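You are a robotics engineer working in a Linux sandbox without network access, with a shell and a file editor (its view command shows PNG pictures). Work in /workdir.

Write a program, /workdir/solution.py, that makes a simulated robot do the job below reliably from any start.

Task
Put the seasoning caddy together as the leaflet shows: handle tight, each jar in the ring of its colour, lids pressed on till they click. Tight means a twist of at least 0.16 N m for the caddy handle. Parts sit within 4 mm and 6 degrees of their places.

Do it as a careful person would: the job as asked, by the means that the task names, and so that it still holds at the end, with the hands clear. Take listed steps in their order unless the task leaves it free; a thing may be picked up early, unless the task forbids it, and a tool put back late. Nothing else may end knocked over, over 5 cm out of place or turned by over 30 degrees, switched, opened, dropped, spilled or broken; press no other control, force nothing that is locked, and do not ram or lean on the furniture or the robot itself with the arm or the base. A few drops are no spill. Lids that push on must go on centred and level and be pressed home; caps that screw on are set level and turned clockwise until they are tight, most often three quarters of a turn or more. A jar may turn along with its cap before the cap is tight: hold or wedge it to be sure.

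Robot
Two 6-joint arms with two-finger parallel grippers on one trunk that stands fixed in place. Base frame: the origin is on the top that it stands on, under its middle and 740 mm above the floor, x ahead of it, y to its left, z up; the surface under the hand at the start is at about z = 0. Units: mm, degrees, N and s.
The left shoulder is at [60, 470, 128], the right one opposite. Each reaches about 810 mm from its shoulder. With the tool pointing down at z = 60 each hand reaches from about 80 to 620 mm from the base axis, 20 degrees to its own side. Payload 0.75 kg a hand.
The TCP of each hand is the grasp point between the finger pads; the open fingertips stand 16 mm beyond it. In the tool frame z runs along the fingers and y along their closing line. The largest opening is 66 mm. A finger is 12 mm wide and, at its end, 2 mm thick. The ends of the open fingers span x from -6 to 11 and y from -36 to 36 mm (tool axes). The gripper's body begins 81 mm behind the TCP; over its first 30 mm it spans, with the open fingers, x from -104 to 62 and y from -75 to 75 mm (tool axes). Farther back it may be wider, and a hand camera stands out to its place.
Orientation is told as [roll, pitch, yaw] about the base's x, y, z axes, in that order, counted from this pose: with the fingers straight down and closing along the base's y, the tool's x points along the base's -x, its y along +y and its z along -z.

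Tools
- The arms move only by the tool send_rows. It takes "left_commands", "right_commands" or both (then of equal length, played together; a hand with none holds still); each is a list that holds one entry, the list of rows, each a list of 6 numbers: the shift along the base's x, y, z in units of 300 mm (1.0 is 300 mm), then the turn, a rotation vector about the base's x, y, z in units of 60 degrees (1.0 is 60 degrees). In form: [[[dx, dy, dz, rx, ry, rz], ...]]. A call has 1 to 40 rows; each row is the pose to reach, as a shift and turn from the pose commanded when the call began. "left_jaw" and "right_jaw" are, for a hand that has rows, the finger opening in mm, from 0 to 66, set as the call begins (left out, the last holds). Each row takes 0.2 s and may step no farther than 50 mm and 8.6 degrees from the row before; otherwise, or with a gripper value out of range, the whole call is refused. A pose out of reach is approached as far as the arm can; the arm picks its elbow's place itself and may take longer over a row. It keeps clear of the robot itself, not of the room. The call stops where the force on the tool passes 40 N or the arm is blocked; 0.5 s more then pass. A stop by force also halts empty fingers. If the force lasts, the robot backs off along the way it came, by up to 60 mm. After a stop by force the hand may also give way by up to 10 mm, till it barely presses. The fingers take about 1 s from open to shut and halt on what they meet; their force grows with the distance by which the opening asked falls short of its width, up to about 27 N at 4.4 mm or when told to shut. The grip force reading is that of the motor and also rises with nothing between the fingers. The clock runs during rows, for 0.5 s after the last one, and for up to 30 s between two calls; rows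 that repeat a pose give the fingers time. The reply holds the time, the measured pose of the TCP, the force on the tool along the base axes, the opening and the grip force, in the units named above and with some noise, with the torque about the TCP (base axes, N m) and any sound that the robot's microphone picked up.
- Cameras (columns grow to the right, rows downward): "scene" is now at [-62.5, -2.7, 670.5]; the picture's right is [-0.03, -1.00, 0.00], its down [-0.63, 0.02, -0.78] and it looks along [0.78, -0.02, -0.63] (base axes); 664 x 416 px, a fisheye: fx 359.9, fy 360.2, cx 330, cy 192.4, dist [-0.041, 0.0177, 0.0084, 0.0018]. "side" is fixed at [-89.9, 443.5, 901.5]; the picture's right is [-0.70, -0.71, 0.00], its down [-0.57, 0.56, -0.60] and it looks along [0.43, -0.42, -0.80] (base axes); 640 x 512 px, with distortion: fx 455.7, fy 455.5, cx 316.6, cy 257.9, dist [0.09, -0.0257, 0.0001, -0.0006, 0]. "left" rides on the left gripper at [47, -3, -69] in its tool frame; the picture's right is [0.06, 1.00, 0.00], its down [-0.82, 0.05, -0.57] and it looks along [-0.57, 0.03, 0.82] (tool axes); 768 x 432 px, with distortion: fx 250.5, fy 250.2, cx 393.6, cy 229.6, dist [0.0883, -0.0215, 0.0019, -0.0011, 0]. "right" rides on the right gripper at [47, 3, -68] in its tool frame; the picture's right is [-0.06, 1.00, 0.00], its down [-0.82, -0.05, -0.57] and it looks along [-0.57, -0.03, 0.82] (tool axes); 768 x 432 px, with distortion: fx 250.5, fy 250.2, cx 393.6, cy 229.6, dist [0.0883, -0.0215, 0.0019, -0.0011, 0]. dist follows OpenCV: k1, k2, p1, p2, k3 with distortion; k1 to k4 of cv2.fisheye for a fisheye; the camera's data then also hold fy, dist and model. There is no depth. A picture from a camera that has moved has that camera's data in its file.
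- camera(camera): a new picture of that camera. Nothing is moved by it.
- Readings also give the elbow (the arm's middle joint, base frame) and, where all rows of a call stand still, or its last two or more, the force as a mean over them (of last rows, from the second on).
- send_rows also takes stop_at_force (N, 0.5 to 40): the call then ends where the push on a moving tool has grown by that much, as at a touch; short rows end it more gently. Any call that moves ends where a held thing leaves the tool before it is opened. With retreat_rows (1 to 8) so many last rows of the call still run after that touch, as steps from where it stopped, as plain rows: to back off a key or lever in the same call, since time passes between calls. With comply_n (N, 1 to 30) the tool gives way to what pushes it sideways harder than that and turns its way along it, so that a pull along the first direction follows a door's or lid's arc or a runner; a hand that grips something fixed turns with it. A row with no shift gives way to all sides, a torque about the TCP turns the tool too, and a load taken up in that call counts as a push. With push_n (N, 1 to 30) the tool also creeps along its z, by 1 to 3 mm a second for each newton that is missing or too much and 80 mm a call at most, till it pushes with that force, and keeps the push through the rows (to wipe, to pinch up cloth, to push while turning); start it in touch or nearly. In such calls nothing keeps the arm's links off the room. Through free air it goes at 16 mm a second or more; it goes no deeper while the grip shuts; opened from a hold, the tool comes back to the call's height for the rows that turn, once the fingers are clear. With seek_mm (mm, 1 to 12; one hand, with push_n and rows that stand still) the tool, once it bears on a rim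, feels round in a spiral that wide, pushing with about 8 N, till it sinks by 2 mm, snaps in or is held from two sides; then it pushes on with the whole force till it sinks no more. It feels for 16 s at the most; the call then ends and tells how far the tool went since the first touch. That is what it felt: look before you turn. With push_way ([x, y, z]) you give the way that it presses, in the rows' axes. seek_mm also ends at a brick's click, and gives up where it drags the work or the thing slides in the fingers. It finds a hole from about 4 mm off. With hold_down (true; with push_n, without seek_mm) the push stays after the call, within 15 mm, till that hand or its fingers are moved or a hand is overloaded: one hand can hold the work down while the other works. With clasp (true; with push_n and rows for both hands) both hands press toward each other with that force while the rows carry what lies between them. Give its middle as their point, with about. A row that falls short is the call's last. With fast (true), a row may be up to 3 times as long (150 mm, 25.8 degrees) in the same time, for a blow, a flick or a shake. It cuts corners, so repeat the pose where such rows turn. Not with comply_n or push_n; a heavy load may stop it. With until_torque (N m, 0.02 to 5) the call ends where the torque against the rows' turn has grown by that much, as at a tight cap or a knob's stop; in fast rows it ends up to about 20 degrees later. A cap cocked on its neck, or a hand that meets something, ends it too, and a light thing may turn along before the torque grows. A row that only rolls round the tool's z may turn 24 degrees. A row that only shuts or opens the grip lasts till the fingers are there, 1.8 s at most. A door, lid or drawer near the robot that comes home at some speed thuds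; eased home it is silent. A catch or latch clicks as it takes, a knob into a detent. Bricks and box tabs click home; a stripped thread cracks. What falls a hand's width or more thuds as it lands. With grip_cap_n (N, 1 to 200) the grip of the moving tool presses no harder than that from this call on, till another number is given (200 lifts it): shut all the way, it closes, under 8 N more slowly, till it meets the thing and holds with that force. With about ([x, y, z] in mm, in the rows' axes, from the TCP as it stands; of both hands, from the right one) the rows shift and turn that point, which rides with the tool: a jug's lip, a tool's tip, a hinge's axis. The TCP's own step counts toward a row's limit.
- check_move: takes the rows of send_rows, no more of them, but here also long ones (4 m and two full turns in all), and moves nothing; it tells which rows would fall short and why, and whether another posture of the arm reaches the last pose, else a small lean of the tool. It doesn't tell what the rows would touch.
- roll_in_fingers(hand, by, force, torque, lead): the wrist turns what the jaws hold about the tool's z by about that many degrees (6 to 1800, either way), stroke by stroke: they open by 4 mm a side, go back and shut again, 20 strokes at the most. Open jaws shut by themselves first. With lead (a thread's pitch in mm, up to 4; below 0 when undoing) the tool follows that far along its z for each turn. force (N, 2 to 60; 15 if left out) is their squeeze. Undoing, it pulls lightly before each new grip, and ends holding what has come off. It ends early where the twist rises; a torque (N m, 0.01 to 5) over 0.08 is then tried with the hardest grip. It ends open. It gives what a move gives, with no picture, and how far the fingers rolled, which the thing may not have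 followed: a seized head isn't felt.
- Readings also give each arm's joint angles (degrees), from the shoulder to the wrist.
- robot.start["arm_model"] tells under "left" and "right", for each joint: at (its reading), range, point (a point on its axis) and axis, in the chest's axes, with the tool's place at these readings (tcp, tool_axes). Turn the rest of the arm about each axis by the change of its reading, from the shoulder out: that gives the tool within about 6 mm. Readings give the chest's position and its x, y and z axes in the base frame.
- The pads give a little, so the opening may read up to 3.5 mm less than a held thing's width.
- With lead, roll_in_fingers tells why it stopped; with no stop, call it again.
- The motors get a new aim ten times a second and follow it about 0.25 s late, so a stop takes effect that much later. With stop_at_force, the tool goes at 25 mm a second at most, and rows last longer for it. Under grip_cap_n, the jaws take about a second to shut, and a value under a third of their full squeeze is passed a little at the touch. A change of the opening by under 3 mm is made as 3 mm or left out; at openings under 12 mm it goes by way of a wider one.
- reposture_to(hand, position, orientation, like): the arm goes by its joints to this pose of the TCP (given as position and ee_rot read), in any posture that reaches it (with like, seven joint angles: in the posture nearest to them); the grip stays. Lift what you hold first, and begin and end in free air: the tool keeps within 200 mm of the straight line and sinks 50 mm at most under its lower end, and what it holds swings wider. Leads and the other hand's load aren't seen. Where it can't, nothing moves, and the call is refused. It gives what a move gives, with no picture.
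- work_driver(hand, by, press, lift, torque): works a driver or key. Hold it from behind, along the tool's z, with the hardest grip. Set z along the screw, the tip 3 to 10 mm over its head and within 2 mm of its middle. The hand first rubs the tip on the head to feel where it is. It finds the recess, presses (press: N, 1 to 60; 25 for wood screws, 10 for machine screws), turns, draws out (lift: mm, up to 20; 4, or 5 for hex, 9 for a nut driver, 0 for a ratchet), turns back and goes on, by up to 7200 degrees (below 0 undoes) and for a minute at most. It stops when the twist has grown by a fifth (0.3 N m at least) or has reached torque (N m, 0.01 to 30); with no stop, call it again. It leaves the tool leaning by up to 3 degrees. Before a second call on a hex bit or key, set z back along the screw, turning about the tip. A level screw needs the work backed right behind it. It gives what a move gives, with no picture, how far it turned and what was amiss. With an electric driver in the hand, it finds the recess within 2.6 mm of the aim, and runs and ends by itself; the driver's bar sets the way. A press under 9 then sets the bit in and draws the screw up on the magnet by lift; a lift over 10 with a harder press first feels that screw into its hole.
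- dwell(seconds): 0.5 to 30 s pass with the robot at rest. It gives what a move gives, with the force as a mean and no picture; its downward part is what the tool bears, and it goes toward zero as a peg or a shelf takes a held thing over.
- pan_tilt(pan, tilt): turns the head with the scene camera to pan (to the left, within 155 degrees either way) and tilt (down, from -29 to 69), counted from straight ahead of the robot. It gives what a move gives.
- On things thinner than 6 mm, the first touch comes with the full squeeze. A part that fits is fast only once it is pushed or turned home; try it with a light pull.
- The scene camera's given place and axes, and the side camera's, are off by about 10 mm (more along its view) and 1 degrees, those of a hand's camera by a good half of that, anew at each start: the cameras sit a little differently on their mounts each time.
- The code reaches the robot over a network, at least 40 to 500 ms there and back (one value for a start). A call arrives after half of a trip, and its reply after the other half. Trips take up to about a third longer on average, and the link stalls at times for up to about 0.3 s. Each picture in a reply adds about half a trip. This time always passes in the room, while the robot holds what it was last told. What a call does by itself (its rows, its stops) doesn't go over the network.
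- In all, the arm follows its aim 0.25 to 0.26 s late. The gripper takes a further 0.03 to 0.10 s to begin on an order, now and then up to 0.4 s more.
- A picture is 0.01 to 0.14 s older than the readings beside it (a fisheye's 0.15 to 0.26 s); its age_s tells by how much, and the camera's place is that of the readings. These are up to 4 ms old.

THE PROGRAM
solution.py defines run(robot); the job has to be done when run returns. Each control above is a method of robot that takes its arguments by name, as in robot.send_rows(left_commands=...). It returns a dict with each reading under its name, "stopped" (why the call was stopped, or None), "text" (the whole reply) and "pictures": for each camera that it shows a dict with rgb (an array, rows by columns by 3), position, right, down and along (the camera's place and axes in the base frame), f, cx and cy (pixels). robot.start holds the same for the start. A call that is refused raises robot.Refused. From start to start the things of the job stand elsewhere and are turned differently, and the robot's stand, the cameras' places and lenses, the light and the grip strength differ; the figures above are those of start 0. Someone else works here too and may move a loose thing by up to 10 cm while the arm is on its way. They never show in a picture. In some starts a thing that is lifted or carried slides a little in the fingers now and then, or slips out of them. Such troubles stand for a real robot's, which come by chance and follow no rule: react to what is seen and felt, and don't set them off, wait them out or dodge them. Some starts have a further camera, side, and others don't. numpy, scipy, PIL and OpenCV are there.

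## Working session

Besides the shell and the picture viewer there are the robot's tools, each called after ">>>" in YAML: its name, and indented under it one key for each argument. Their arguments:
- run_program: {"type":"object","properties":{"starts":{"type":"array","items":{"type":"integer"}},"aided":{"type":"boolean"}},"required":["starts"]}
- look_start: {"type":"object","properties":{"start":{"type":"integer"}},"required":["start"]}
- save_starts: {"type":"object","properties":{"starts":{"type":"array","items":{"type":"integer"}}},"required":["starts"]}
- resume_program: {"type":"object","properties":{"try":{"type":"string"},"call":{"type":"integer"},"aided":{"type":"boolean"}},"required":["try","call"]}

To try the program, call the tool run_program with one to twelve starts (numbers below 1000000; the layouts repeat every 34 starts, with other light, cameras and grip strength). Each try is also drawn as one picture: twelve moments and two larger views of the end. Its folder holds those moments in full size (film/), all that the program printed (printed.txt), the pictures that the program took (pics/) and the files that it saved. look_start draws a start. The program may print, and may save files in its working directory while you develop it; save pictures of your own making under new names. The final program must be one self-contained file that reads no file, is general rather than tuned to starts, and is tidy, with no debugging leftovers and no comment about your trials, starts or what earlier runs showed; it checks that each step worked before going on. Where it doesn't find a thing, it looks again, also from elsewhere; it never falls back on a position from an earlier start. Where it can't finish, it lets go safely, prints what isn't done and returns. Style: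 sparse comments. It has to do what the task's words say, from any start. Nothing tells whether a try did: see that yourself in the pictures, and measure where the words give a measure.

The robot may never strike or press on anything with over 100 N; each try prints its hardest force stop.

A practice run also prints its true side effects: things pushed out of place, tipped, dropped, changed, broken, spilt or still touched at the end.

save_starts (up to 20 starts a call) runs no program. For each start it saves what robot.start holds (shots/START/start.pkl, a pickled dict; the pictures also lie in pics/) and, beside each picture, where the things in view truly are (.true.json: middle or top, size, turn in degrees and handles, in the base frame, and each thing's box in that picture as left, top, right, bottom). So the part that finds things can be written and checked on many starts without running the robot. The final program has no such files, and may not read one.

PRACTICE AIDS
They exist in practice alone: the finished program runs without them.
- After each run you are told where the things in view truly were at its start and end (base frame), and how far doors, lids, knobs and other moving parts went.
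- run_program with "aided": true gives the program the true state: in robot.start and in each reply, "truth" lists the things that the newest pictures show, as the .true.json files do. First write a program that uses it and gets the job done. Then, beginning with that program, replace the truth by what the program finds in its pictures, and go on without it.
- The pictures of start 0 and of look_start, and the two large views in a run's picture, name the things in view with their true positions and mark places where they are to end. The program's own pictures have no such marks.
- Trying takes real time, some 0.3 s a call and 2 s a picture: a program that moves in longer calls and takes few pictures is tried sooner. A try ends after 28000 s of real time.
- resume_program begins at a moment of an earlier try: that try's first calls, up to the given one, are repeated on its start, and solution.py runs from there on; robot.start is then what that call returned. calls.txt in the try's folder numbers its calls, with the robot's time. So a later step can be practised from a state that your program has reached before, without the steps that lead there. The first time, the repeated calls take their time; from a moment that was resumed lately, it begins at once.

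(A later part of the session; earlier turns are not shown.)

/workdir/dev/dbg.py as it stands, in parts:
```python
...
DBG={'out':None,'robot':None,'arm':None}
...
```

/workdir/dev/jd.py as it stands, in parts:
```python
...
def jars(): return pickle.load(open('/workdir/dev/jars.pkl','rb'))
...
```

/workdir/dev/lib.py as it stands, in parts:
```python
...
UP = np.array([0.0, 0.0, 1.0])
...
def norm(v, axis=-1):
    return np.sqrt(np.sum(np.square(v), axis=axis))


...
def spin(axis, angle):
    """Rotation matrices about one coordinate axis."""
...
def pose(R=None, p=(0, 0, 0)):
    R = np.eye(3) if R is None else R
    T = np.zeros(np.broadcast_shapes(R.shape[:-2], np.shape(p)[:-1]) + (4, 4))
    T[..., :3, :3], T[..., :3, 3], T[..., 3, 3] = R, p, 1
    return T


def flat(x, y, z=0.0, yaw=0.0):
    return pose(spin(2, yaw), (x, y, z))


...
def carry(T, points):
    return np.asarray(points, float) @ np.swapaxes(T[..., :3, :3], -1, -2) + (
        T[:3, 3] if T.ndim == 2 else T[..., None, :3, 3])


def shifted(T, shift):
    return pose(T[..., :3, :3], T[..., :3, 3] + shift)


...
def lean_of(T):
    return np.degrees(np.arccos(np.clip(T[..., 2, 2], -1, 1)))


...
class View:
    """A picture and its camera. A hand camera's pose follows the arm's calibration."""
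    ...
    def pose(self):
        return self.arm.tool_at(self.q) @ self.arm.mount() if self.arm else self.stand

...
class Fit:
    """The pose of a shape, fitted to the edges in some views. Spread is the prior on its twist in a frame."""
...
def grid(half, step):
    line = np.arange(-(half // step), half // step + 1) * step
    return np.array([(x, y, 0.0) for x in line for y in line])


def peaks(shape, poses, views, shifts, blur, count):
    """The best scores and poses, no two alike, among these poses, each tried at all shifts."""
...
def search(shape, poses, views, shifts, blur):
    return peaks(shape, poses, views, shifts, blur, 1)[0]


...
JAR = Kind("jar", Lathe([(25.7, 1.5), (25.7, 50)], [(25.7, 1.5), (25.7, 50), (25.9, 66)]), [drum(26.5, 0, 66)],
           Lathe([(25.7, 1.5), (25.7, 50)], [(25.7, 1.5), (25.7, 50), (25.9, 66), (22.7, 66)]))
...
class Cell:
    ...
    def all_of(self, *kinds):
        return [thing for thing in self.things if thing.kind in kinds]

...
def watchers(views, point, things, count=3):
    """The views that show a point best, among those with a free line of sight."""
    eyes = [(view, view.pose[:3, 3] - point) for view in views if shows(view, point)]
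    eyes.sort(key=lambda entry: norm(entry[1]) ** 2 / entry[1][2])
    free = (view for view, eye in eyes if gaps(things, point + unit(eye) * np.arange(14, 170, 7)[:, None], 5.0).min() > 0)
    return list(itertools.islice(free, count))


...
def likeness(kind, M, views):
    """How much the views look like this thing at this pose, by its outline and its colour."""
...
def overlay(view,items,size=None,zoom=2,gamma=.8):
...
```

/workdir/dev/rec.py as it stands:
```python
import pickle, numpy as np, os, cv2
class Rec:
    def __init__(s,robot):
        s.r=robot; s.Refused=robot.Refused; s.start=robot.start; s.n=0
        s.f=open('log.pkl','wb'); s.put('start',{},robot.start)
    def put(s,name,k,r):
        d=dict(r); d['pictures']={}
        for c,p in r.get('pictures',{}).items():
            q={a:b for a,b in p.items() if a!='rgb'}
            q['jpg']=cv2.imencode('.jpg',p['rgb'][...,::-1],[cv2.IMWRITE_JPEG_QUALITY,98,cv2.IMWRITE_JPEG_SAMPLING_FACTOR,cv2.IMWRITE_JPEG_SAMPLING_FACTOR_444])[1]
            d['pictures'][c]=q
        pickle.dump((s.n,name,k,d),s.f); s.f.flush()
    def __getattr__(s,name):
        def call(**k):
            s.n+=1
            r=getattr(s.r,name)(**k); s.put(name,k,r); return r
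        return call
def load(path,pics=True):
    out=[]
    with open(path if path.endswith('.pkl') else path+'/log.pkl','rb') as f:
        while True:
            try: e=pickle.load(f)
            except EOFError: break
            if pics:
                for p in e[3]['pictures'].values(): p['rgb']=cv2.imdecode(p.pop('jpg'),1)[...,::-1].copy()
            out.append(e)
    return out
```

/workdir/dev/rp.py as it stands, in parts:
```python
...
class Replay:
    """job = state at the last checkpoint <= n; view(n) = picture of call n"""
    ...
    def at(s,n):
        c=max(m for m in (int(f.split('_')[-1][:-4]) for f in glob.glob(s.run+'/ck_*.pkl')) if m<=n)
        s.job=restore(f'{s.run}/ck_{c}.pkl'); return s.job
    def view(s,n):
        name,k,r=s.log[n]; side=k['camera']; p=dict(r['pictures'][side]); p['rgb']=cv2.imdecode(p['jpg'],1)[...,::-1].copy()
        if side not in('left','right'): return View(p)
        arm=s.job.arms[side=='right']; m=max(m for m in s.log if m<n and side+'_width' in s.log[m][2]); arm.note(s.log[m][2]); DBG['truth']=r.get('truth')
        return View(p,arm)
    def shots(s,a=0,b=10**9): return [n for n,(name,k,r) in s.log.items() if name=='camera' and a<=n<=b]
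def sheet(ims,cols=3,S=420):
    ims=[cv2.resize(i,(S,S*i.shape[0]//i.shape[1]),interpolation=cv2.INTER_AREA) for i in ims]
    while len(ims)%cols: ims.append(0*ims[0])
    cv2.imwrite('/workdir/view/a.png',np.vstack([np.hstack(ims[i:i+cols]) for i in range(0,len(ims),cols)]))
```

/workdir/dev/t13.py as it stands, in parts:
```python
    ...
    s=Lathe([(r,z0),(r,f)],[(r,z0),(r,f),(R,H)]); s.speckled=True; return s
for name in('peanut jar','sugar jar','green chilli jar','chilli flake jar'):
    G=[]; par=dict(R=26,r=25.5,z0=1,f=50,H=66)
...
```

```bash
cd /workdir && for r in 025_start1 025_start3; do echo == $r; awk '$1>=720 && $1<=790' runs/$r/out.txt | grep -vE 'sink|arrive' | cut -c1-150 | head -24; ls runs/$r | grep -v '^ov_\|^ck_' | tr '\n' ' '; done; cat src/a_geom.py | sed -n 60,124p; sed -n 1,30p src/e_rig.py
```

```text
== 025_start1
720    probe [-0.5 -0.5] [0 0.9 2.9]
721   travel right [232 -108 161] margin 9.82
723   load 6.50 0.53 39 [0.7 -0.1 0.2 0.3 1.0 2.2] 0.66 44 [7.4 0.1 -8.5 -0.9 6.7 -0.1] alt T[-0.3 -7.7 8.1] tilt 7/13 yaw -1.0
723   caddy 0.21 189 [-0.3 0.1 -0.2 0 0 0.1] 0.32 189 [-0.9 1.2 -0.7 0 0 -0.5] T[1.5 -1.6 -3.1] tilt 0/0 yaw -0.3
723 RETRY the caddy is not where it was
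723   travel right [419 -535 144] margin 6.79
725   load 6.50 0.64 42 [-0.6 0.4 0.2 0.3 0.3 0.2] 0.78 44 [-4.4 0.1 10.2 0.5 5.8 2.2]  T[-0.4 3.6 7.5] tilt 0/6 yaw -1.2
737 RETRY the hand was stopped: stopped in row 2 (right hand): the held thing left the tool; the commanded pose is now the measured one
737   travel right [418 -534 144] margin 1.65
739 RETRY the spoon has slipped out of the fingers
741   travel right [343 -351 192] margin 7.00
743   travel right [418 -297 210] margin 7.00
745   travel right [419 -389 195] margin 7.00
747 seated spoon 0.12 [0.9 -4.9 2.2 2.8 1.5 177]
747 seated spoon 0.25 [-6.9 7.4 -3.8 2.7 2.7 -10.4]
747 plan spoon [415 -449 61.1] 3.82 right hold 12 cost 1.36 1.17 0.00 to [232 -112 15.1] 0.26 True
747   travel right [417 -447 149] margin 7.00
749   spot spoon 0.13 [2.1 4.3 0 1.5 0.8 -5.2] T[-5.7 24.9 17.9] tilt 6/90 yaw 40.2
754 RETRY the fingers missed the spoon
756   travel right [350 -407 195] margin 7.00
758   travel right [440 -332 175] margin 7.00
760   travel right [478 -495 195] margin 7.00
762 seated spoon 0.10 [-5.8 4.0 -1.8 0.8 1.8 -2.0]
762 seated spoon 0.10 [-5.8 4.0 -1.8 0.8 1.8 -2.0]
arm.txt calls.txt film film.png log.pkl out.txt pics printed.txt solution.py == 025_start3
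721    probe [0 1.0] [-0.6 11.3 -1.4]
722   travel right [227 21.8 161] margin 8.43
724   load 6.40 0.50 48 [0.5 0.4 -0.2 1.3 1.2 -0.8] 0.54 56 [3.9 0.5 6.1 -0.3 17.5 -1.2] alt T[0.6 -6.0 -3.9] tilt 17/29 yaw -0.6
724   caddy 0.46 170 [0.2 -0.3 -1.0 0 0 0] 0.48 171 [-0.2 -0.5 -0.6 0 0.1 0] T[2.1 -3.0 -2.7] tilt 0/0 yaw -0.8
737    probe [0 1.0] [17.1 31.4 -4.1]
741 RETRY the hand was stopped: stopped in row 5 (right hand): the held thing left the tool; the commanded pose is now the measured one
741   travel right [305 -72.5 167] margin 0.33
743 RETRY the spoon has slipped out of the fingers
745   travel right [336 -422 188] margin 7.00
747   travel right [469 -341 202] margin 7.00
749   travel right [407 -452 196] margin 7.00
751 seated spoon 0.17 [-0.9 -0.3 -3.3 -0.3 -0.3 -0.9]
751   travel right [337 -316 188] margin 7.00
753   travel right [424 -209 202] margin 7.00
755   travel right [408 -346 196] margin 7.00
757 seated spoon 0.22 [-0.3 2.7 0 1.4 -0.2 -22.1]
757   travel right [245 -60.7 187] margin 7.00
759   travel right [398 -99.0 187] margin 7.00
761   travel right [479 -117 195] margin 7.00
763   travel right [484 -268 201] margin 7.00
765   travel right [322 -270 201] margin 7.00
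767   travel right [159 -275 201] margin 7.00
769   travel right [167 -477 201] margin 7.00
771   travel right [324 -478 201] margin 7.00
arm.txt calls.txt film film.png log.pkl out.txt pics printed.txt solution.py     if norm(axis) < 1e-9 and np.dot(a, b) < 0:
        return 180 * unit(np.cross(a, [0.6, 0.8, 0.0]))
    return unit(axis) * np.degrees(np.arctan2(norm(axis), np.dot(a, b)))


def pose(R=None, p=(0, 0, 0)):
    R = np.eye(3) if R is None else R
    T = np.zeros(np.broadcast_shapes(R.shape[:-2], np.shape(p)[:-1]) + (4, 4))
    T[..., :3, :3], T[..., :3, 3], T[..., 3, 3] = R, p, 1
    return T


def flat(x, y, z=0.0, yaw=0.0):
    return pose(spin(2, yaw), (x, y, z))


def inverse(T):
    R = np.swapaxes(T[..., :3, :3], -1, -2)
    return pose(R, -(R @ T[..., :3, 3:])[..., 0])


def carry(T, points):
    return np.asarray(points, float) @ np.swapaxes(T[..., :3, :3], -1, -2) + (
        T[:3, 3] if T.ndim == 2 else T[..., None, :3, 3])


def shifted(T, shift):
    return pose(T[..., :3, :3], T[..., :3, 3] + shift)


def twist(T):
    return np.concatenate([T[..., :3, 3], Rotation.from_matrix(T[..., :3, :3]).as_rotvec(degrees=True)], -1)


def apart(A, B):
    """The shift and the rotation vector that take pose B to A."""
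    return np.concatenate([A[..., :3, 3] - B[..., :3, 3], twist(A @ inverse(B))[..., 3:]], -1)


def untwist(x):
    x = np.asarray(x, float)
    return pose(turn(x[..., 3:]), x[..., :3])


def yaw_of(T):
    return np.degrees(np.arctan2(T[..., 1, 0] - T[..., 0, 1], T[..., 0, 0] + T[..., 1, 1]))


def levelled(T):
    return flat(*T[:3, 3], yaw_of(T))


def bearing(v):
    return np.degrees(np.arctan2(v[..., 1], v[..., 0]))


def lean_of(T):
    return np.degrees(np.arccos(np.clip(T[..., 2, 2], -1, 1)))


def tool_turn(yaw, pitch=0.0, roll=0.0):
    """Fingers down; a positive pitch lowers the camera's side of the hand."""
    return spin(2, yaw) @ spin(1, -np.asarray(pitch, float)) @ spin(0, roll) @ DOWNWARD


# ---------------------------------------------------------------- things, and the calibration on them

class Thing:
    def __init__(self, kind, pose):
        self.kind, self.pose, self.name = kind, pose, kind.name
        self.done, self.seat, self.colour, self.tint, self.mark = False, None, None, None, None

    @property
    def middle(self):
        return carry(self.pose, self.kind.middle)


class Seat:
    """A place for a thing on another, or on the table. The thing enters it from some height on, if it is within the play."""

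    def __init__(self, on, local, entry=0.0, play=1.5, colour=None):
        self.on, self.local, self.entry, self.play = on, local, entry, play
        self.colour, self.thing = colour, None

    @property
    def pose(self):
        return self.on.pose @ self.local if self.on else self.local

    def holds(self, thing):
        """Whether a thing sits here as it should."""
        kind, M = thing.kind, inverse(self.pose) @ thing.pose
        off = carry(M, kind.middle) - kind.middle
        lean = abs(wrap(lean_of(M), 180 if kind is SPACER else 360))
        turned = abs(yaw_of(M)) > {PLATE: 10, SPOON: 3.5}.get(kind, 180)
        return norm(off[:2]) < 4.5 and abs(off[2]) < 6 and lean < 8 and not turned and self.colour in (None, thing.colour)
```

```bash
cd /workdir && cat > dev/t100.py <<'E'
from rp import *
R=Replay('036_start102',456)
print(R.shots(440,580))
v=R.view(R.shots(447,456)[0]); t=DBG['truth']; t=t['things'] if isinstance(t,dict) else t
print([x for x in t if 'chilli flake' in x['name']])
ims=[]
for n in R.shots(447,456)+R.shots(503,512):
    R.at(n); v=R.view(n); im=v.picture['rgb'][...,::-1].copy(); cv2.putText(im,str(n),(10,30),0,1,(0,255,255),2); ims.append(im)
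sheet(ims,2,700)
E
python3 dev/t100.py; cat dev/dbg.py | head -50
```

```text
[447, 452, 454, 456, 458, 466, 480, 482, 492, 494, 503, 508, 510, 512, 514, 522, 524, 526, 528, 535, 549, 551, 559, 561, 563, 565, 572]
[{'name': 'chilli flake jar', 'centre': [332.0, -154.0, 50.0], 'size': [53.0, 53.0, 66.0], 'yaw': -95.0, 'tilt': 50, 'foot_top_z': [5.0, 95.0]}]
import pickle
DBG={'out':None,'robot':None,'arm':None}
def _fmt(x):
    if isinstance(x,(np.ndarray,)): return '['+' '.join(f'{v:.1f}'.rstrip('0').rstrip('.').replace('-0','0') if abs(v)<.05 else (f'{v:.1f}' if abs(v)<100 else f'{v:.0f}') for v in x.ravel().astype(float))+']'
    if isinstance(x,(float,np.floating)): return f'{x:.2f}'
    return str(x)
def dbg(*a,to='out'):
    if DBG.get(to): print(getattr(DBG['robot'],'n',''),*map(_fmt,a),file=DBG[to],flush=True)
def overlay(view,items,size=None,zoom=2,gamma=.8):
    im=(255*(view.picture['rgb'][...,::-1]/255.)**gamma).astype(np.uint8); U=[]
    for shape,M in items:
        T=inverse(view.pose)@M; P,_=shape.edges(inverse(T)[:3,3]); U.append(view.pixels(carry(T,P)))
    if size=='auto':
        u=np.clip(U[0],0,im.shape[1::-1]) if len(U[0]) else np.array([[384,216.]]); size=max(np.ptp(u,axis=0).max()*1.3,160); zoom=420/size; o=(u.min(0)+u.max(0))/2-size/2
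    elif size: o=(U[0].min(0)+U[0].max(0))/2-size/2
    else: o=np.zeros(2)
    W=(int(size*zoom+.5),)*2 if size else (int(im.shape[1]*zoom),int(im.shape[0]*zoom))
    im=cv2.warpAffine(im,np.array([[zoom,0,-o[0]*zoom],[0,zoom,-o[1]*zoom]]),W,flags=cv2.INTER_CUBIC)
    for u in U:
        for p,s in zip(u,view.sees(u)): cv2.circle(im,tuple(((p-o)*zoom*16).astype(int).tolist()),14,(255,255,0) if s else (0,0,255),-1,cv2.LINE_AA,4)
    return im
def show(view,tag,*items):
    if DBG['out'] and DBG['robot']:
        im=overlay(view,items,'auto'); s=f"{DBG['robot'].n} {tag}"
        cv2.putText(im,s,(3,14),0,.5,(0,0,0),3); cv2.putText(im,s,(3,14),0,.5,(0,255,255),1)
        cv2.imwrite(f"ov_{DBG['robot'].n:04d}_{tag}.jpg",im)
class _P(pickle.Pickler):
    def persistent_id(s,o):
        if o is DBG['robot']: return 'robot'
        if isinstance(o,Kind): return 'K'+[k for k,v in globals().items() if v is o][0]
        if isinstance(o,type) and globals().get(o.__name__) is o: return 'K'+o.__name__
class _U(pickle.Unpickler):
    def persistent_load(s,i): return DBG['robot'] if i=='robot' else globals()[i[1:]]
def checkpoint(job):
    if DBG['out'] and hasattr(DBG['robot'],'f'):
        with open(f"ck_{DBG['robot'].n}.pkl",'wb') as f: _P(f).dump(job)
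def restore(path):
    return _U(open(path,'rb')).load()
TNAME={'base':'caddy base','plate':'holder plate','spacer':'spacer','handle':'handle','jar':' jar','lid':'lid','spoon':'spoon'}
def versus(kind,M):
    t=DBG.get('truth')
    if not t: return ''
    t=t['things'] if isinstance(t,dict) else t
    c=carry(M,[0,0,(kind.low[2]+kind.high[2])/2]); t=[x for x in t if x['name'].endswith(TNAME[kind.name])]
    if not t: return 'T?'
    x=min(t,key=lambda x:norm(c-x['centre']))
    return 'T'+_fmt(c-x['centre'])+f" tilt {lean_of(M):.0f}/{x['tilt']}"+(f" yaw {wrap(yaw_of(M)-x['yaw'],90):.1f}" if kind.name in('base','plate','spoon') else '')
```

View /workdir/view/a.png

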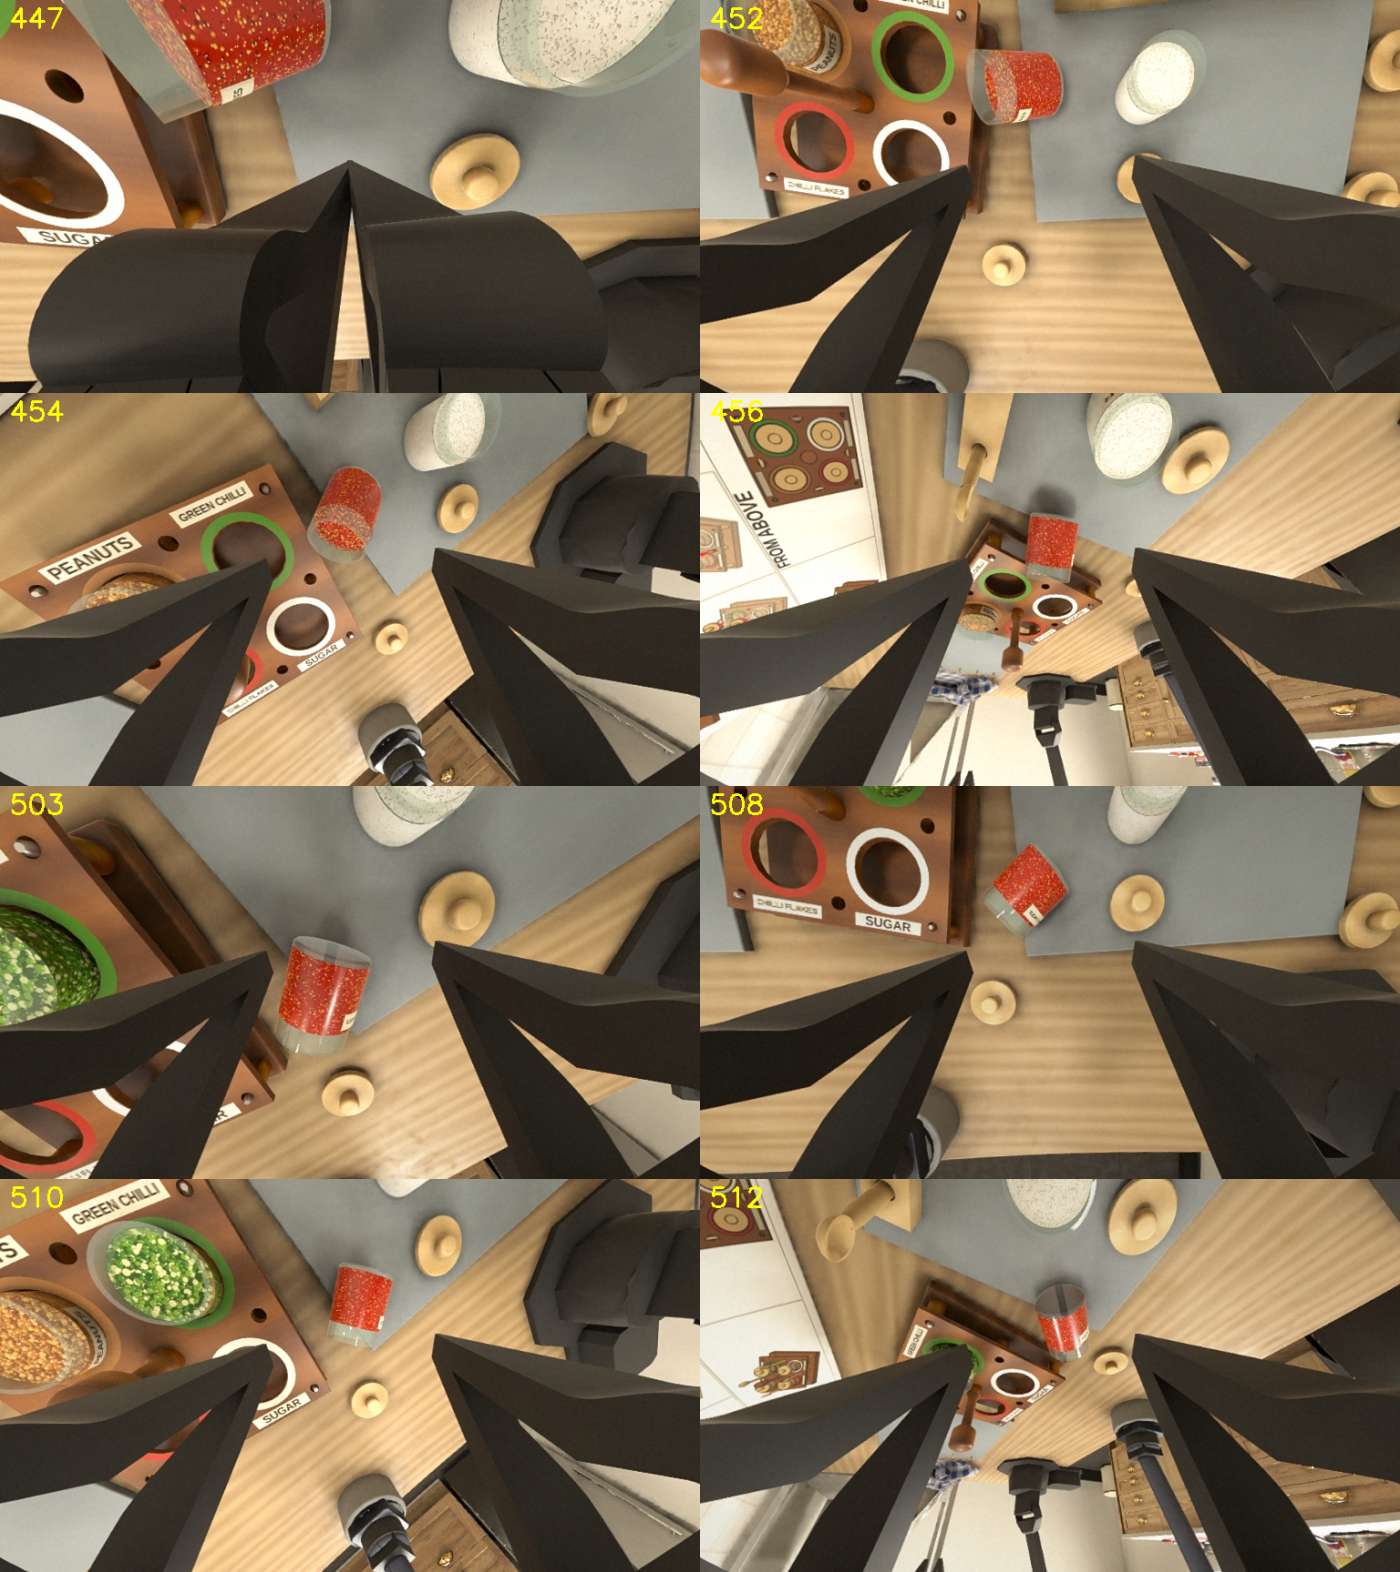

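```bash
cd /workdir && cp -r src src_bak_036 && cat > dev/t101.py <<'E'
import glob,re,collections,numpy as np
pre,post,home,loads,widths=[],[],[],[],[]
for run in sorted(glob.glob('runs/0[23][0-9]_start*')):
    if run[5:8]<'027': continue
    out=open(run+'/out.txt').read().splitlines(); kind=None; last=None
    for l in out:
        m=re.match(r'\s*(\d+)\s+plan (\w+).* (True|False)$',l)
        if m: kind=m[2]; st='pre'; on=m[3]=='True'
        if kind!='jar': continue
        m=re.match(r'\s*(\d+)\s+closed ([\d.]+)',l)
        if m: st='post'; widths.append((float(m[2]),run[5:],m[1]))
        m=re.match(r'\s*(\d+)\s+probe \[.*?\] \[(.*?)\]',l)
        if m: last=float(m[2].split()[2])
        m=re.match(r'\s*(\d+)\s+load [\d.]+ ([\d.]+) \d+ \[.*?\] ([\d.]+) \d+ \[(.*?)\] (alt)? *(.*)',l)
        if m: loads.append((float(m[3] if m[5] else m[2]),run[5:],m[1],m[5] and m[4],m[6]))
        m=re.match(r'\s*(\d+)\s+spot jar ([\d.]+) \[.*?\] ?(.*)',l)
        if m:
            (pre if st=='pre' else post).append((float(m[2]),run[5:],m[1],m[3]))
            if st=='post' and on: home.append((round(last+32,1),run[5:],m[1]))
print(len(pre)); [print(x) for x in sorted(pre)[:22]]
print(len(post)); [print(x) for x in sorted(post)[:14]]
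print(sorted(home)[-8:]); print(sorted(widths)[-12:],sorted(widths)[:3]); [print(x) for x in sorted(loads,key=lambda x:x[0])[:16]]
E
python3 dev/t101.py
```

```text
Traceback (most recent call last):
  File "/workdir/dev/t101.py", line 5, in <module>
    out=open(run+'/out.txt').read().splitlines(); kind=None; last=None
        ~~~~^^^^^^^^^^^^^^^^
FileNotFoundError: [Errno 2] No such file or directory: 'runs/031_start44/out.txt'
```

```bash
cd /workdir && sed -i "s#for run in sorted(glob.glob('runs/0\[23\]\[0-9\]_start\*')):#for run in [f[:-8] for f in sorted(glob.glob('runs/0[2-9][0-9]_start*/out.txt'))]:#" dev/t101.py && python3 dev/t101.py
```

```text
128
(0.03, '036_start104', '477', 'T[-24.7 64.5 -0.9] tilt 0/0')
(0.05, '036_start116', '430', 'T[8.4 67.8 0.4] tilt 0/0')
(0.18, '033_start67', '454', 'T[-11.9 48.3 0.3] tilt 0/0')
(0.33, '036_start102', '565', 'T[8.7 -7.0 0.1] tilt 16/90')
(0.38, '029_start9', '471', 'T[6.6 -8.5 -4.7] tilt 0/14')
(0.4, '030_start15', '442', 'T[2.1 -9.3 -8.2] tilt 0/24')
(0.42, '036_start102', '551', 'T[-1.7 -7.3 1.5] tilt 12/90')
(0.44, '036_start106', '509', 'T[-14.3 -8.2 -13.4] tilt 0/44')
(0.46, '036_start102', '514', 'T[-4.6 -5.1 1.4] tilt 17/90')
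(0.47, '036_start102', '482', 'T[1.8 -11.6 -20.1] tilt 0/49')
(0.47, '036_start106', '418', 'T[-0.5 -5.1 -4.5] tilt 18/19')
(0.49, '033_start66', '481', 'T[4.9 0.5 -0.3] tilt 0/0')
(0.5, '032_start56', '442', 'T[-2.8 -4.0 -0.6] tilt 0/0')
(0.52, '032_start51', '545', 'T[1.4 3.3 -1.2] tilt 0/0')
(0.52, '032_start53', '431', 'T[-0.8 -2.1 0.6] tilt 0/0')
(0.52, '033_start66', '412', 'T[6.8 -2.8 -4.0] tilt 12/0')
(0.53, '033_start60', '387', 'T[-0.3 -1.1 -3.3] tilt 11/0')
(0.53, '036_start129', '431', 'T[2.6 -0.4 1.4] tilt 0/0')
(0.54, '032_start58', '427', 'T[0.4 0.5 0.4] tilt 0/0')
(0.54, '032_start59', '384', 'T[6.4 2.7 -1.0] tilt 15/14')
(0.55, '029_start14', '455', 'T[-5.9 -0.6 0.3] tilt 0/0')
(0.55, '032_start58', '497', 'T[2.1 0.6 -0.4] tilt 0/0')
118
(0.16, '036_start102', '503', 'T[12.2 -25.0 7.0] tilt 0/90')
(0.37, '036_start106', '438', 'T[-5.5 -15.7 -13.3] tilt 0/44')
(0.51, '036_start106', '484', 'T[-7.6 -2.5 -0.4] tilt 0/0')
(0.54, '036_start105', '389', 'T[1.7 -3.5 0] tilt 0/0')
(0.56, '029_start7', '414', 'T[-3.1 -0.5 0.1] tilt 0/0')
(0.56, '032_start59', '407', 'T[3.5 1.9 0.2] tilt 0/0')
(0.57, '033_start67', '452', 'T[-4.7 -2.8 0] tilt 0/0')
(0.58, '032_start53', '451', 'T[1.5 -2.5 -0.9] tilt 0/0')
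(0.58, '032_start56', '440', 'T[0.6 -4.6 -0.3] tilt 0/0')
(0.6, '036_start104', '612', 'T[0 -3.5 -0.3] tilt 0/0')
(0.6, '036_start106', '416', 'T[-4.7 -3.0 -0.1] tilt 0/0')
(0.61, '032_start58', '471', 'T[-0.4 0 0] tilt 0/0')
(0.62, '029_start14', '475', 'T[-4.7 -0.2 0.3] tilt 0/0')
(0.62, '029_start9', '579', 'T[-6.6 -0.7 0.3] tilt 0/0')
[(2.6, '033_start66', '457'), (4.3, '032_start57', '459'), (5.6, '036_start132', '411'), (6.6, '033_start67', '452'), (10.3, '036_start106', '438'), (22.8, '036_start102', '503'), (31.2, '036_start106', '459'), (33.0, '029_start9', '579')]
[(51.9, '033_start62', '485'), (51.9, '033_start67', '469'), (51.9, '036_start102', '443'), (51.9, '036_start104', '574'), (51.9, '036_start104', '596'), (52.0, '036_start116', '469'), (52.0, '036_start129', '435'), (52.3, '032_start56', '403'), (53.0, '029_start16', '402'), (53.2, '036_start106', '422'), (53.4, '036_start102', '488'), (54.0, '036_start106', '444')] [(47.1, '036_start102', '569'), (49.1, '029_start9', '475'), (50.7, '033_start66', '417')]
(0.17, '036_start102', '494', None, 'T[8.9 -8.6 -15.8] tilt 0/56')
(0.18, '029_start9', '478', None, 'T[-9.4 14.3 -3.6] tilt 1/9')
(0.2, '036_start102', '492', '-0.3 -0.4 -0.1 8.8 -4.4 0.4', 'T[7.6 -4.9 -18.7] tilt 10/50')
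(0.21, '029_start9', '492', '10.3 -0.2 3.9 -2.8 0.2 -0.2', 'T[-8.4 6.3 -9.0] tilt 3/4')
(0.23, '032_start51', '553', None, 'T[-2.5 1.4 -0.4] tilt 0/0')
(0.27, '036_start106', '425', '-2.6 0.1 13.0 -4.1 1.4 -0.1', 'T[-6.1 -1.0 -18.2] tilt 4/12')
(0.29, '032_start57', '447', None, 'T[-2.9 -0.1 3.7] tilt 1/1')
(0.31, '033_start60', '394', '-1.6 0.2 13.3 -2.8 9.6 -0.5', 'T[-0.7 2.1 -16.1] tilt 10/11')
(0.31, '033_start63', '501', None, 'T[3.0 -2.2 0.2] tilt 0/0')
(0.31, '033_start67', '438', None, 'T[-5.2 -3.6 5.8] tilt 1/1')
(0.32, '032_start56', '406', '-2.9 -0.1 -2.4 3.1 -1.7 -0.5', 'T[1.9 -5.1 -2.1] tilt 3/7')
(0.32, '036_start132', '442', None, 'T[2.2 2.2 0.4] tilt 1/0')
(0.33, '030_start15', '449', '-9.5 0.2 11.5 -0.4 -14.5 -0.4', 'T[-4.2 0.7 -19.3] tilt 14/23')
(0.33, '032_start56', '449', None, 'T[-1.1 -3.9 0.4] tilt 1/1')
(0.33, '036_start129', '393', None, 'T[1.0 -1.3 -0.4] tilt 1/1')
(0.34, '033_start48', '458', None, 'T[-4.7 0 0] tilt 1/1')
```

```bash
cd /workdir && cat > dev/t102.py <<'E'
from rp import *
import pickle,time
# collect multi-view cases of jars: (views, things, truth)
cases=[]
def truth_of(v_t,name=None):
    t=v_t['things'] if isinstance(v_t,dict) else v_t
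    return [x for x in t if x['name'].endswith(' jar')]
for run in ['029_start9','030_start15','033_start60','033_start66','036_start106','029_start10','029_start16','032_start56','032_start59','033_start63']:
    import re
    n0=int([l for l in open(f'runs/{run}/out.txt') if 'found jar' in l][0].split()[0])
    R=Replay(run,n0+1); views=[];T={}
    for n in R.shots(0,n0):
        if R.log[n][1]['camera']=='scene': continue
        views.append(R.view(n))
        for x in truth_of(DBG['truth'] or []): T[x['name']]=x
    job=R.job
    for jar in job.all_of(JAR):
        x=min(T.values(),key=lambda x:norm(jar.middle-x['centre']))
        best=watchers(views,jar.middle*[1,1,0]+45*UP,[t for t in job.things if t.kind not in job.LOOSE],4)
        cases.append((run,jar.pose,[(v.picture,v.pose,v.free) for v in best],x))
for run,a,b,p in [('036_start102',450,456,(331,-167)),('036_start102',505,512,(258,-169)),('036_start102',520,526,(258,-169)),('036_start102',557,563,(258,-169)),('036_start106',516,524,(325,-20))]:
    R=Replay(run,a); views=[];T={}
    for n in R.shots(a,b):
        views.append(R.view(n))
        for x in truth_of(DBG['truth'] or []): T[x['name']]=x
    x=min(T.values(),key=lambda x:norm(np.array(p)-x['centre'][:2]))
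    cases.append((run,flat(*p),[(v.picture,v.pose,v.free) for v in views],x))
for c in cases:
    for p,_,_ in c[2]: p.pop('jpg',None)
pickle.dump(cases,open('dev/jars.pkl','wb')); print(len(cases))
E
python3 dev/t102.py && cat > dev/t103.py <<'E'
from rp import *
import pickle,time
cases=pickle.load(open('dev/jars.pkl','rb'))
def mk(p,C,free):
    v=View(dict(p,position=C[:3,3],right=C[:3,0],down=C[:3,1],along=C[:3,2])); v.free=free
    v.__dict__['despeckled']=cv2.medianBlur(cv2.medianBlur(p['rgb'],9),9); return v
def leanings(step,most):
    return np.array([spin(2,a)@spin(1,lean) for lean in range(0,most+1,step) for a in np.linspace(0,360,int(360*np.sin(np.radians(lean))/step)+1,endpoint=False)])
def tumbled(kind,spot,views):
    poses=pose(leanings(15,105),spot*[1,1,0])@flat(0,0,-26)
    shifts=np.vstack([grid(25,5)+z*UP for z in range(26,75,6)])
    found=[]
    for s,M in peaks(kind.shape,poses,views,shifts,2.5,6):
        near=M@flat(0,0,26)@pose(leanings(5,10))@flat(0,0,-26)
        M=search(kind.shape,near,views,np.vstack([grid(4,2)+z*UP for z in (-4,-2,0,2,4)]),2.5)[1]
        M=Fit(kind.shape,M,views,[3,3,3,6,6,6],(4,3,2,1.5)).pose
        found.append((likeness(kind,M,views),M,s))
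    return sorted(found,key=lambda t:-t[0])
if __name__=='__main__':
  ims=[]
  for run,M0,vs,x in cases:
    if x['tilt']<3 and lean_of(M0)<3 and '60' not in run and '106' not in run: continue
    views=[mk(*v) for v in vs]; t0=time.time()
    f=tumbled(JAR,carry(M0,JAR.middle),views); s,M,_=f[0]
    print(run,x['name'][:6],len(views),'true tilt',x['tilt'],'old %.2f %.0f'%(likeness(JAR,M0,views),lean_of(M0)),(carry(M0,JAR.middle)-x['centre']).round(),'new %.2f %.0f'%(s,lean_of(M)),(carry(M,JAR.middle)-x['centre']).round(),[(round(float(a),2),int(lean_of(b))) for a,b,c in f[1:]],'%.1fs'%(time.time()-t0))
    if x['tilt']>3: ims.append(overlay(views[0],[(JAR.shape,M)],'auto'))
  sheet(ims,5,300)
E
python3 dev/t103.py
```

```text
Traceback (most recent call last):
  File "/workdir/dev/t102.py", line 10, in <module>
    n0=int([l for l in open(f'runs/{run}/out.txt') if 'found jar' in l][0].split()[0])
           ~~~~~~~~~~~~~~~~~~~~~~~~~~~~~~~~~~~~~~~~~~~~~~~~~~~~~~~~~~~~^^^
IndexError: list index out of range
python3.13: can't open file '/workdir/dev/t103.py': [Errno 2] No such file or directory
```

```bash
cd /workdir && sed -i "s/    n0=int(\[l for l in open(f'runs\/{run}\/out.txt') if 'found jar' in l\]\[0\].split()\[0\])/    L=[l for l in open(f'runs\/{run}\/out.txt') if 'found jar' in l]\n    if not L: print('skip',run); continue\n    n0=int(L[0].split()[0])/" dev/t102.py && python3 dev/t102.py; cat > dev/t103.py <<'E'
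from rp import *
import pickle,time
cases=pickle.load(open('dev/jars.pkl','rb'))
def mk(p,C,free):
    v=View(dict(p,position=C[:3,3],right=C[:3,0],down=C[:3,1],along=C[:3,2])); v.free=free
    v.__dict__['despeckled']=cv2.medianBlur(cv2.medianBlur(p['rgb'],9),9); return v
def leanings(step,most):
    return np.array([spin(2,a)@spin(1,lean) for lean in range(0,most+1,step) for a in np.linspace(0,360,int(360*np.sin(np.radians(lean))/step)+1,endpoint=False)])
def tumbled(kind,spot,views):
    poses=pose(leanings(15,105),spot*[1,1,0])@flat(0,0,-26)
    shifts=np.vstack([grid(25,5)+z*UP for z in range(26,75,6)])
    found=[]
    for s,M in peaks(kind.shape,poses,views,shifts,2.5,6):
        near=M@flat(0,0,26)@pose(leanings(5,10))@flat(0,0,-26)
        M=search(kind.shape,near,views,np.vstack([grid(4,2)+z*UP for z in (-4,-2,0,2,4)]),2.5)[1]
        M=Fit(kind.shape,M,views,[3,3,3,6,6,6],(4,3,2,1.5)).pose
        found.append((likeness(kind,M,views),M,s))
    return sorted(found,key=lambda t:-t[0])
if __name__=='__main__':
  ims=[]
  for run,M0,vs,x in cases:
    if x['tilt']<3 and lean_of(M0)<3 and '60' not in run and '106' not in run: continue
    views=[mk(*v) for v in vs]; t0=time.time()
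    f=tumbled(JAR,carry(M0,JAR.middle),views); s,M,_=f[0]
    print(run,x['name'][:6],len(views),'true tilt',x['tilt'],'old %.2f %.0f'%(likeness(JAR,M0,views),lean_of(M0)),(carry(M0,JAR.middle)-x['centre']).round(),'new %.2f %.0f'%(s,lean_of(M)),(carry(M,JAR.middle)-x['centre']).round(),[(round(float(a),2),int(lean_of(b))) for a,b,c in f[1:]],'%.1fs'%(time.time()-t0))
    if x['tilt']>3: ims.append(overlay(views[0],[(JAR.shape,M)],'auto'))
  sheet(ims,5,300)
E
python3 dev/t103.py
```

```text
skip 030_start15
41
029_start9 green  4 true tilt 14 old 0.47 0 [-2. -5. -5.] new 0.59 16 [-7. -1. -2.] [(0.58, 16), (0.58, 14), (0.57, 14), (0.57, 14), (0.54, 10)] 2.4s
033_start60 sugar  4 true tilt 0 old 0.73 0 [-1. -1. -0.] new 0.73 1 [-1. -1. -0.] [(0.73, 0), (0.73, 0), (0.71, 2), (0.71, 2), (0.71, 3)] 2.2s
033_start60 peanut 4 true tilt 0 old 0.70 0 [-2. -0. -0.] new 0.70 1 [-2. -1.  0.] [(0.7, 0), (0.7, 0), (0.7, 0), (0.7, 0), (0.64, 2)] 2.5s
033_start60 chilli 4 true tilt 0 old 0.70 0 [-2.  0.  0.] new 0.71 2 [-2.  0. -1.] [(0.7, 0), (0.7, 0), (0.68, 14), (0.68, 14), (0.67, 17)] 2.6s
033_start60 green  4 true tilt 0 old 0.60 13 [ 2. -4. -4.] new 0.59 13 [ 2. -4. -4.] [(0.59, 5), (0.59, 2), (0.59, 2), (0.58, 10), (0.58, 12)] 2.5s
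033_start66 chilli 4 true tilt 0 old 0.69 13 [ 2.  3. -4.] new 0.72 22 [  7.  -5. -12.] [(0.71, 7), (0.71, 27), (0.71, 7), (0.71, 7), (0.69, 29)] 2.7s
036_start106 sugar  4 true tilt 0 old 0.82 0 [-6. -3. -0.] new 0.82 1 [-6. -3. -0.] [(0.82, 0), (0.82, 0), (0.82, 0), (0.82, 0), (0.78, 3)] 2.6s
036_start106 peanut 2 true tilt 0 old 0.64 0 [-7. -2. -1.] new 0.64 1 [-7. -2. -1.] [(0.64, 0), (0.64, 0), (0.64, 0), (0.64, 0), (0.61, 1)] 1.4s
036_start106 chilli 4 true tilt 16 old 0.60 12 [-2. -1. -2.] new 0.71 17 [-5. -3.  1.] [(0.71, 16), (0.71, 16), (0.71, 16), (0.71, 16), (0.62, 17)] 3.0s
036_start106 green  4 true tilt 19 old 0.54 18 [-7. -1. -5.] new 0.61 22 [  0.  -1. -12.] [(0.61, 24), (0.61, 21), (0.58, 18), (0.56, 25), (0.55, 37)] 3.0s
029_start10 green  4 true tilt 14 old 0.53 15 [-4.  5.  0.] new 0.54 17 [-4.  5. -0.] [(0.54, 17), (0.52, 13), (0.52, 13), (0.51, 10), (0.51, 20)] 2.8s
029_start16 chilli 4 true tilt 16 old 0.59 13 [-0.  1. -3.] new 0.65 13 [-3. -0.  1.] [(0.65, 16), (0.65, 16), (0.65, 16), (0.65, 16), (0.59, 12)] 2.8s
032_start56 chilli 4 true tilt 21 old 0.58 13 [ 3. -2. -5.] new 0.66 20 [-1. -4. -0.] [(0.65, 20), (0.65, 20), (0.65, 20), (0.65, 20), (0.65, 20)] 2.8s
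032_start59 chilli 4 true tilt 13 old 0.68 13 [5. 1. 0.] new 0.68 13 [5. 1. 0.] [(0.68, 13), (0.68, 13), (0.68, 14), (0.68, 13), (0.67, 11)] 2.8s
032_start59 green  2 true tilt 14 old 0.47 14 [ 7.  3. -1.] new 0.47 15 [ 7.  3. -1.] [(0.47, 14), (0.47, 16), (0.47, 16), (0.46, 16), (0.37, 59)] 1.4s
033_start63 green  4 true tilt 15 old 0.61 14 [ 2. -3. -0.] new 0.62 13 [ 1. -3.  0.] [(0.61, 14), (0.61, 12), (0.61, 14), (0.61, 14), (0.6, 11)] 2.7s
036_start102 chilli 3 true tilt 50 old 0.46 0 [ -1. -13. -17.] new 0.70 49 [-3.  1.  0.] [(0.7, 49), (0.7, 49), (0.7, 49), (0.7, 49), (0.7, 49)] 2.0s
036_start102 chilli 3 true tilt 90 old 0.39 0 [-1. -4. -3.] new 0.62 102 [-2. -1. -6.] [(0.61, 104), (0.61, 103), (0.61, 103), (0.59, 88), (0.59, 88)] 2.0s
036_start102 chilli 3 true tilt 90 old 0.36 0 [-1. -4. -3.] new 0.66 94 [-4.  2. -2.] [(0.65, 93), (0.65, 93), (0.65, 93), (0.64, 93), (0.49, 18)] 2.0s
036_start102 chilli 3 true tilt 90 old 0.39 0 [-2. -4. -3.] new 0.65 90 [-4.  1. -0.] [(0.64, 90), (0.64, 90), (0.64, 90), (0.64, 90), (0.58, 108)] 2.2s
036_start106 green  3 true tilt 19 old 0.33 0 [ -6. -16. -39.] new 0.69 19 [-6. -3. -0.] [(0.69, 19), (0.67, 20), (0.65, 24), (0.63, 21), (0.57, 13)] 2.1s
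```

View /workdir/view/a.png

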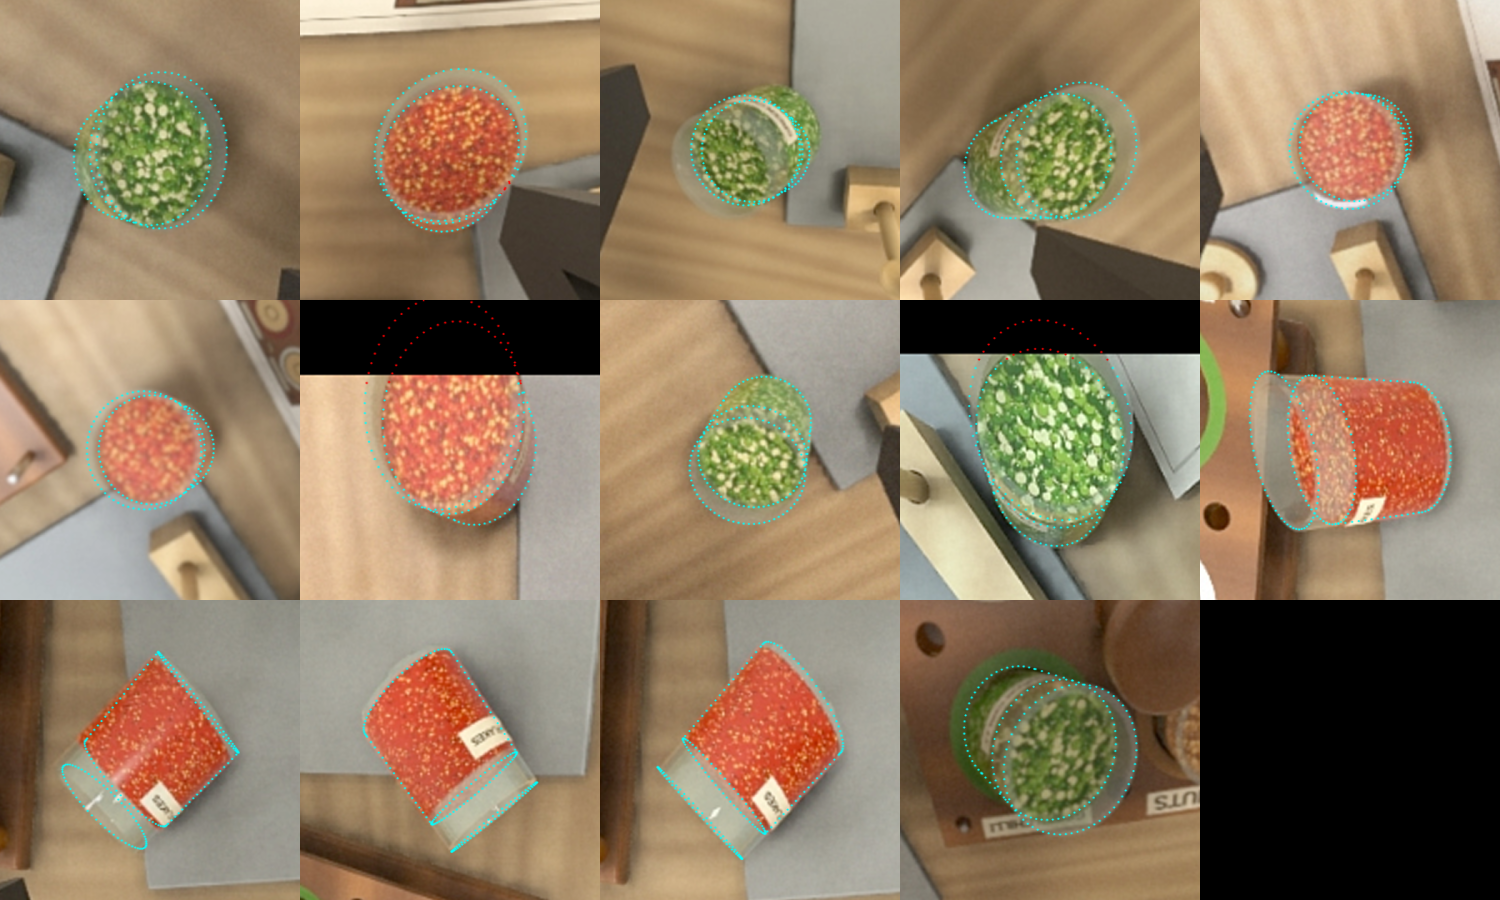

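```bash
cd /workdir && cat > dev/t104.py <<'E'
from t103 import *
def tumbled(kind,spot,views,shape):
    poses=pose(leanings(15,105))@flat(*-kind.middle)
    poses=shifted(poses,spot*[1,1,0]-carry(poses,kind.skin)[...,2:].min(1)*UP)
    shifts=np.vstack([grid(25,5)+z*UP for z in range(0,51,5)])
    found=[]
    for s,M in peaks(shape,poses,views,shifts,2.5,8):
        near=M@flat(*kind.middle)@pose(leanings(5,10))@flat(*-kind.middle)
        M=search(shape,near,views,np.vstack([grid(4,2)+z*UP for z in (-2,0,2)]),2.5)[1]
        M=Fit(shape,M,views,[3,3,2,6,6,6],(4,3,2,1.5)).pose
        low=carry(M,kind.skin)[:,2].min()
        found.append((search(shape,[M],views,np.zeros((1,3)),1.2)[0]+0.02*min(low+1.5,0),M,s))
    return sorted(found,key=lambda t:-t[0])
for run,M0,vs,x in cases:
    if x['tilt']<3 and lean_of(M0)<3: continue
    views=[mk(*v) for v in vs]; o=''
    for shape in (JAR.shape,JAR.held):
        f=tumbled(JAR,carry(M0,JAR.middle),views,shape); s,M,_=f[0]
        o+=' | %.2f %3.0f %-14s'%(s,lean_of(M),(carry(M,JAR.middle)-x['centre']).round().astype(int))
    print('%-12s'%run,x['name'][:6],len(views),'true %2d'%x['tilt'],'old %3.0f %-14s'%(lean_of(M0),(carry(M0,JAR.middle)-x['centre']).round().astype(int)),o)
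E
python3 dev/t104.py
```

```text
029_start9   green  4 true 14 old   0 [-2 -5 -5]      | 0.44  15 [-7 -1 -1]     | 0.44  15 [-7 -2  0]    
033_start60  green  4 true  0 old  13 [ 2 -4 -4]      | 0.46   2 [ 0 -1 -2]     | 0.43   2 [-1 -1 -1]    
033_start66  chilli 4 true  0 old  13 [ 2  3 -4]      | 0.57   7 [ 4  0 -6]     | 0.57   7 [ 3  1 -7]    
036_start106 chilli 4 true 16 old  12 [-2 -1 -2]      | 0.57  17 [-5 -3  1]     | 0.55  16 [-6 -2  2]    
036_start106 green  4 true 19 old  18 [-7 -1 -5]      | 0.40  20 [-8 -3  0]     | 0.39  21 [-8 -3  0]    
029_start10  green  4 true 14 old  15 [-4  5  0]      | 0.39  18 [-4  5  0]     | 0.40  18 [-4  5  1]    
029_start16  chilli 4 true 16 old  13 [ 0  1 -3]      | 0.52  13 [-3  0  1]     | 0.50  16 [-3  0  1]    
032_start56  chilli 4 true 21 old  13 [ 3 -2 -5]      | 0.52  22 [ 0 -4  0]     | 0.52  20 [-1 -4  0]    
032_start59  chilli 4 true 13 old  13 [5 1 0]         | 0.54  13 [5 1 0]        | 0.55  13 [4 1 0]       
032_start59  green  2 true 14 old  14 [ 7  3 -1]      | 0.33  15 [ 7  3 -1]     | 0.33  14 [ 7  3 -1]    
033_start63  green  4 true 15 old  14 [ 2 -3  0]      | 0.48  13 [ 1 -3  0]     | 0.43  14 [ 2 -3  0]    
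036_start102 chilli 3 true 50 old   0 [ -1 -13 -17]   | 0.56  49 [-3  1  0]     | 0.53  49 [-3  1  1]    
036_start102 chilli 3 true 90 old   0 [-1 -4 -3]      | 0.46  86 [-5  2  0]     | 0.44  84 [-5  3  1]    
036_start102 chilli 3 true 90 old   0 [-1 -4 -3]      | 0.51  94 [-4  2 -2]     | 0.50  94 [-4  2 -2]    
036_start102 chilli 3 true 90 old   0 [-2 -4 -3]      | 0.50  93 [-4  2 -2]     | 0.50  90 [-4  1  0]    
036_start106 green  3 true 19 old   0 [ -6 -16 -39]   | 0.55  19 [-6 -3  0]     | 0.51  20 [-7 -3  0]    
```

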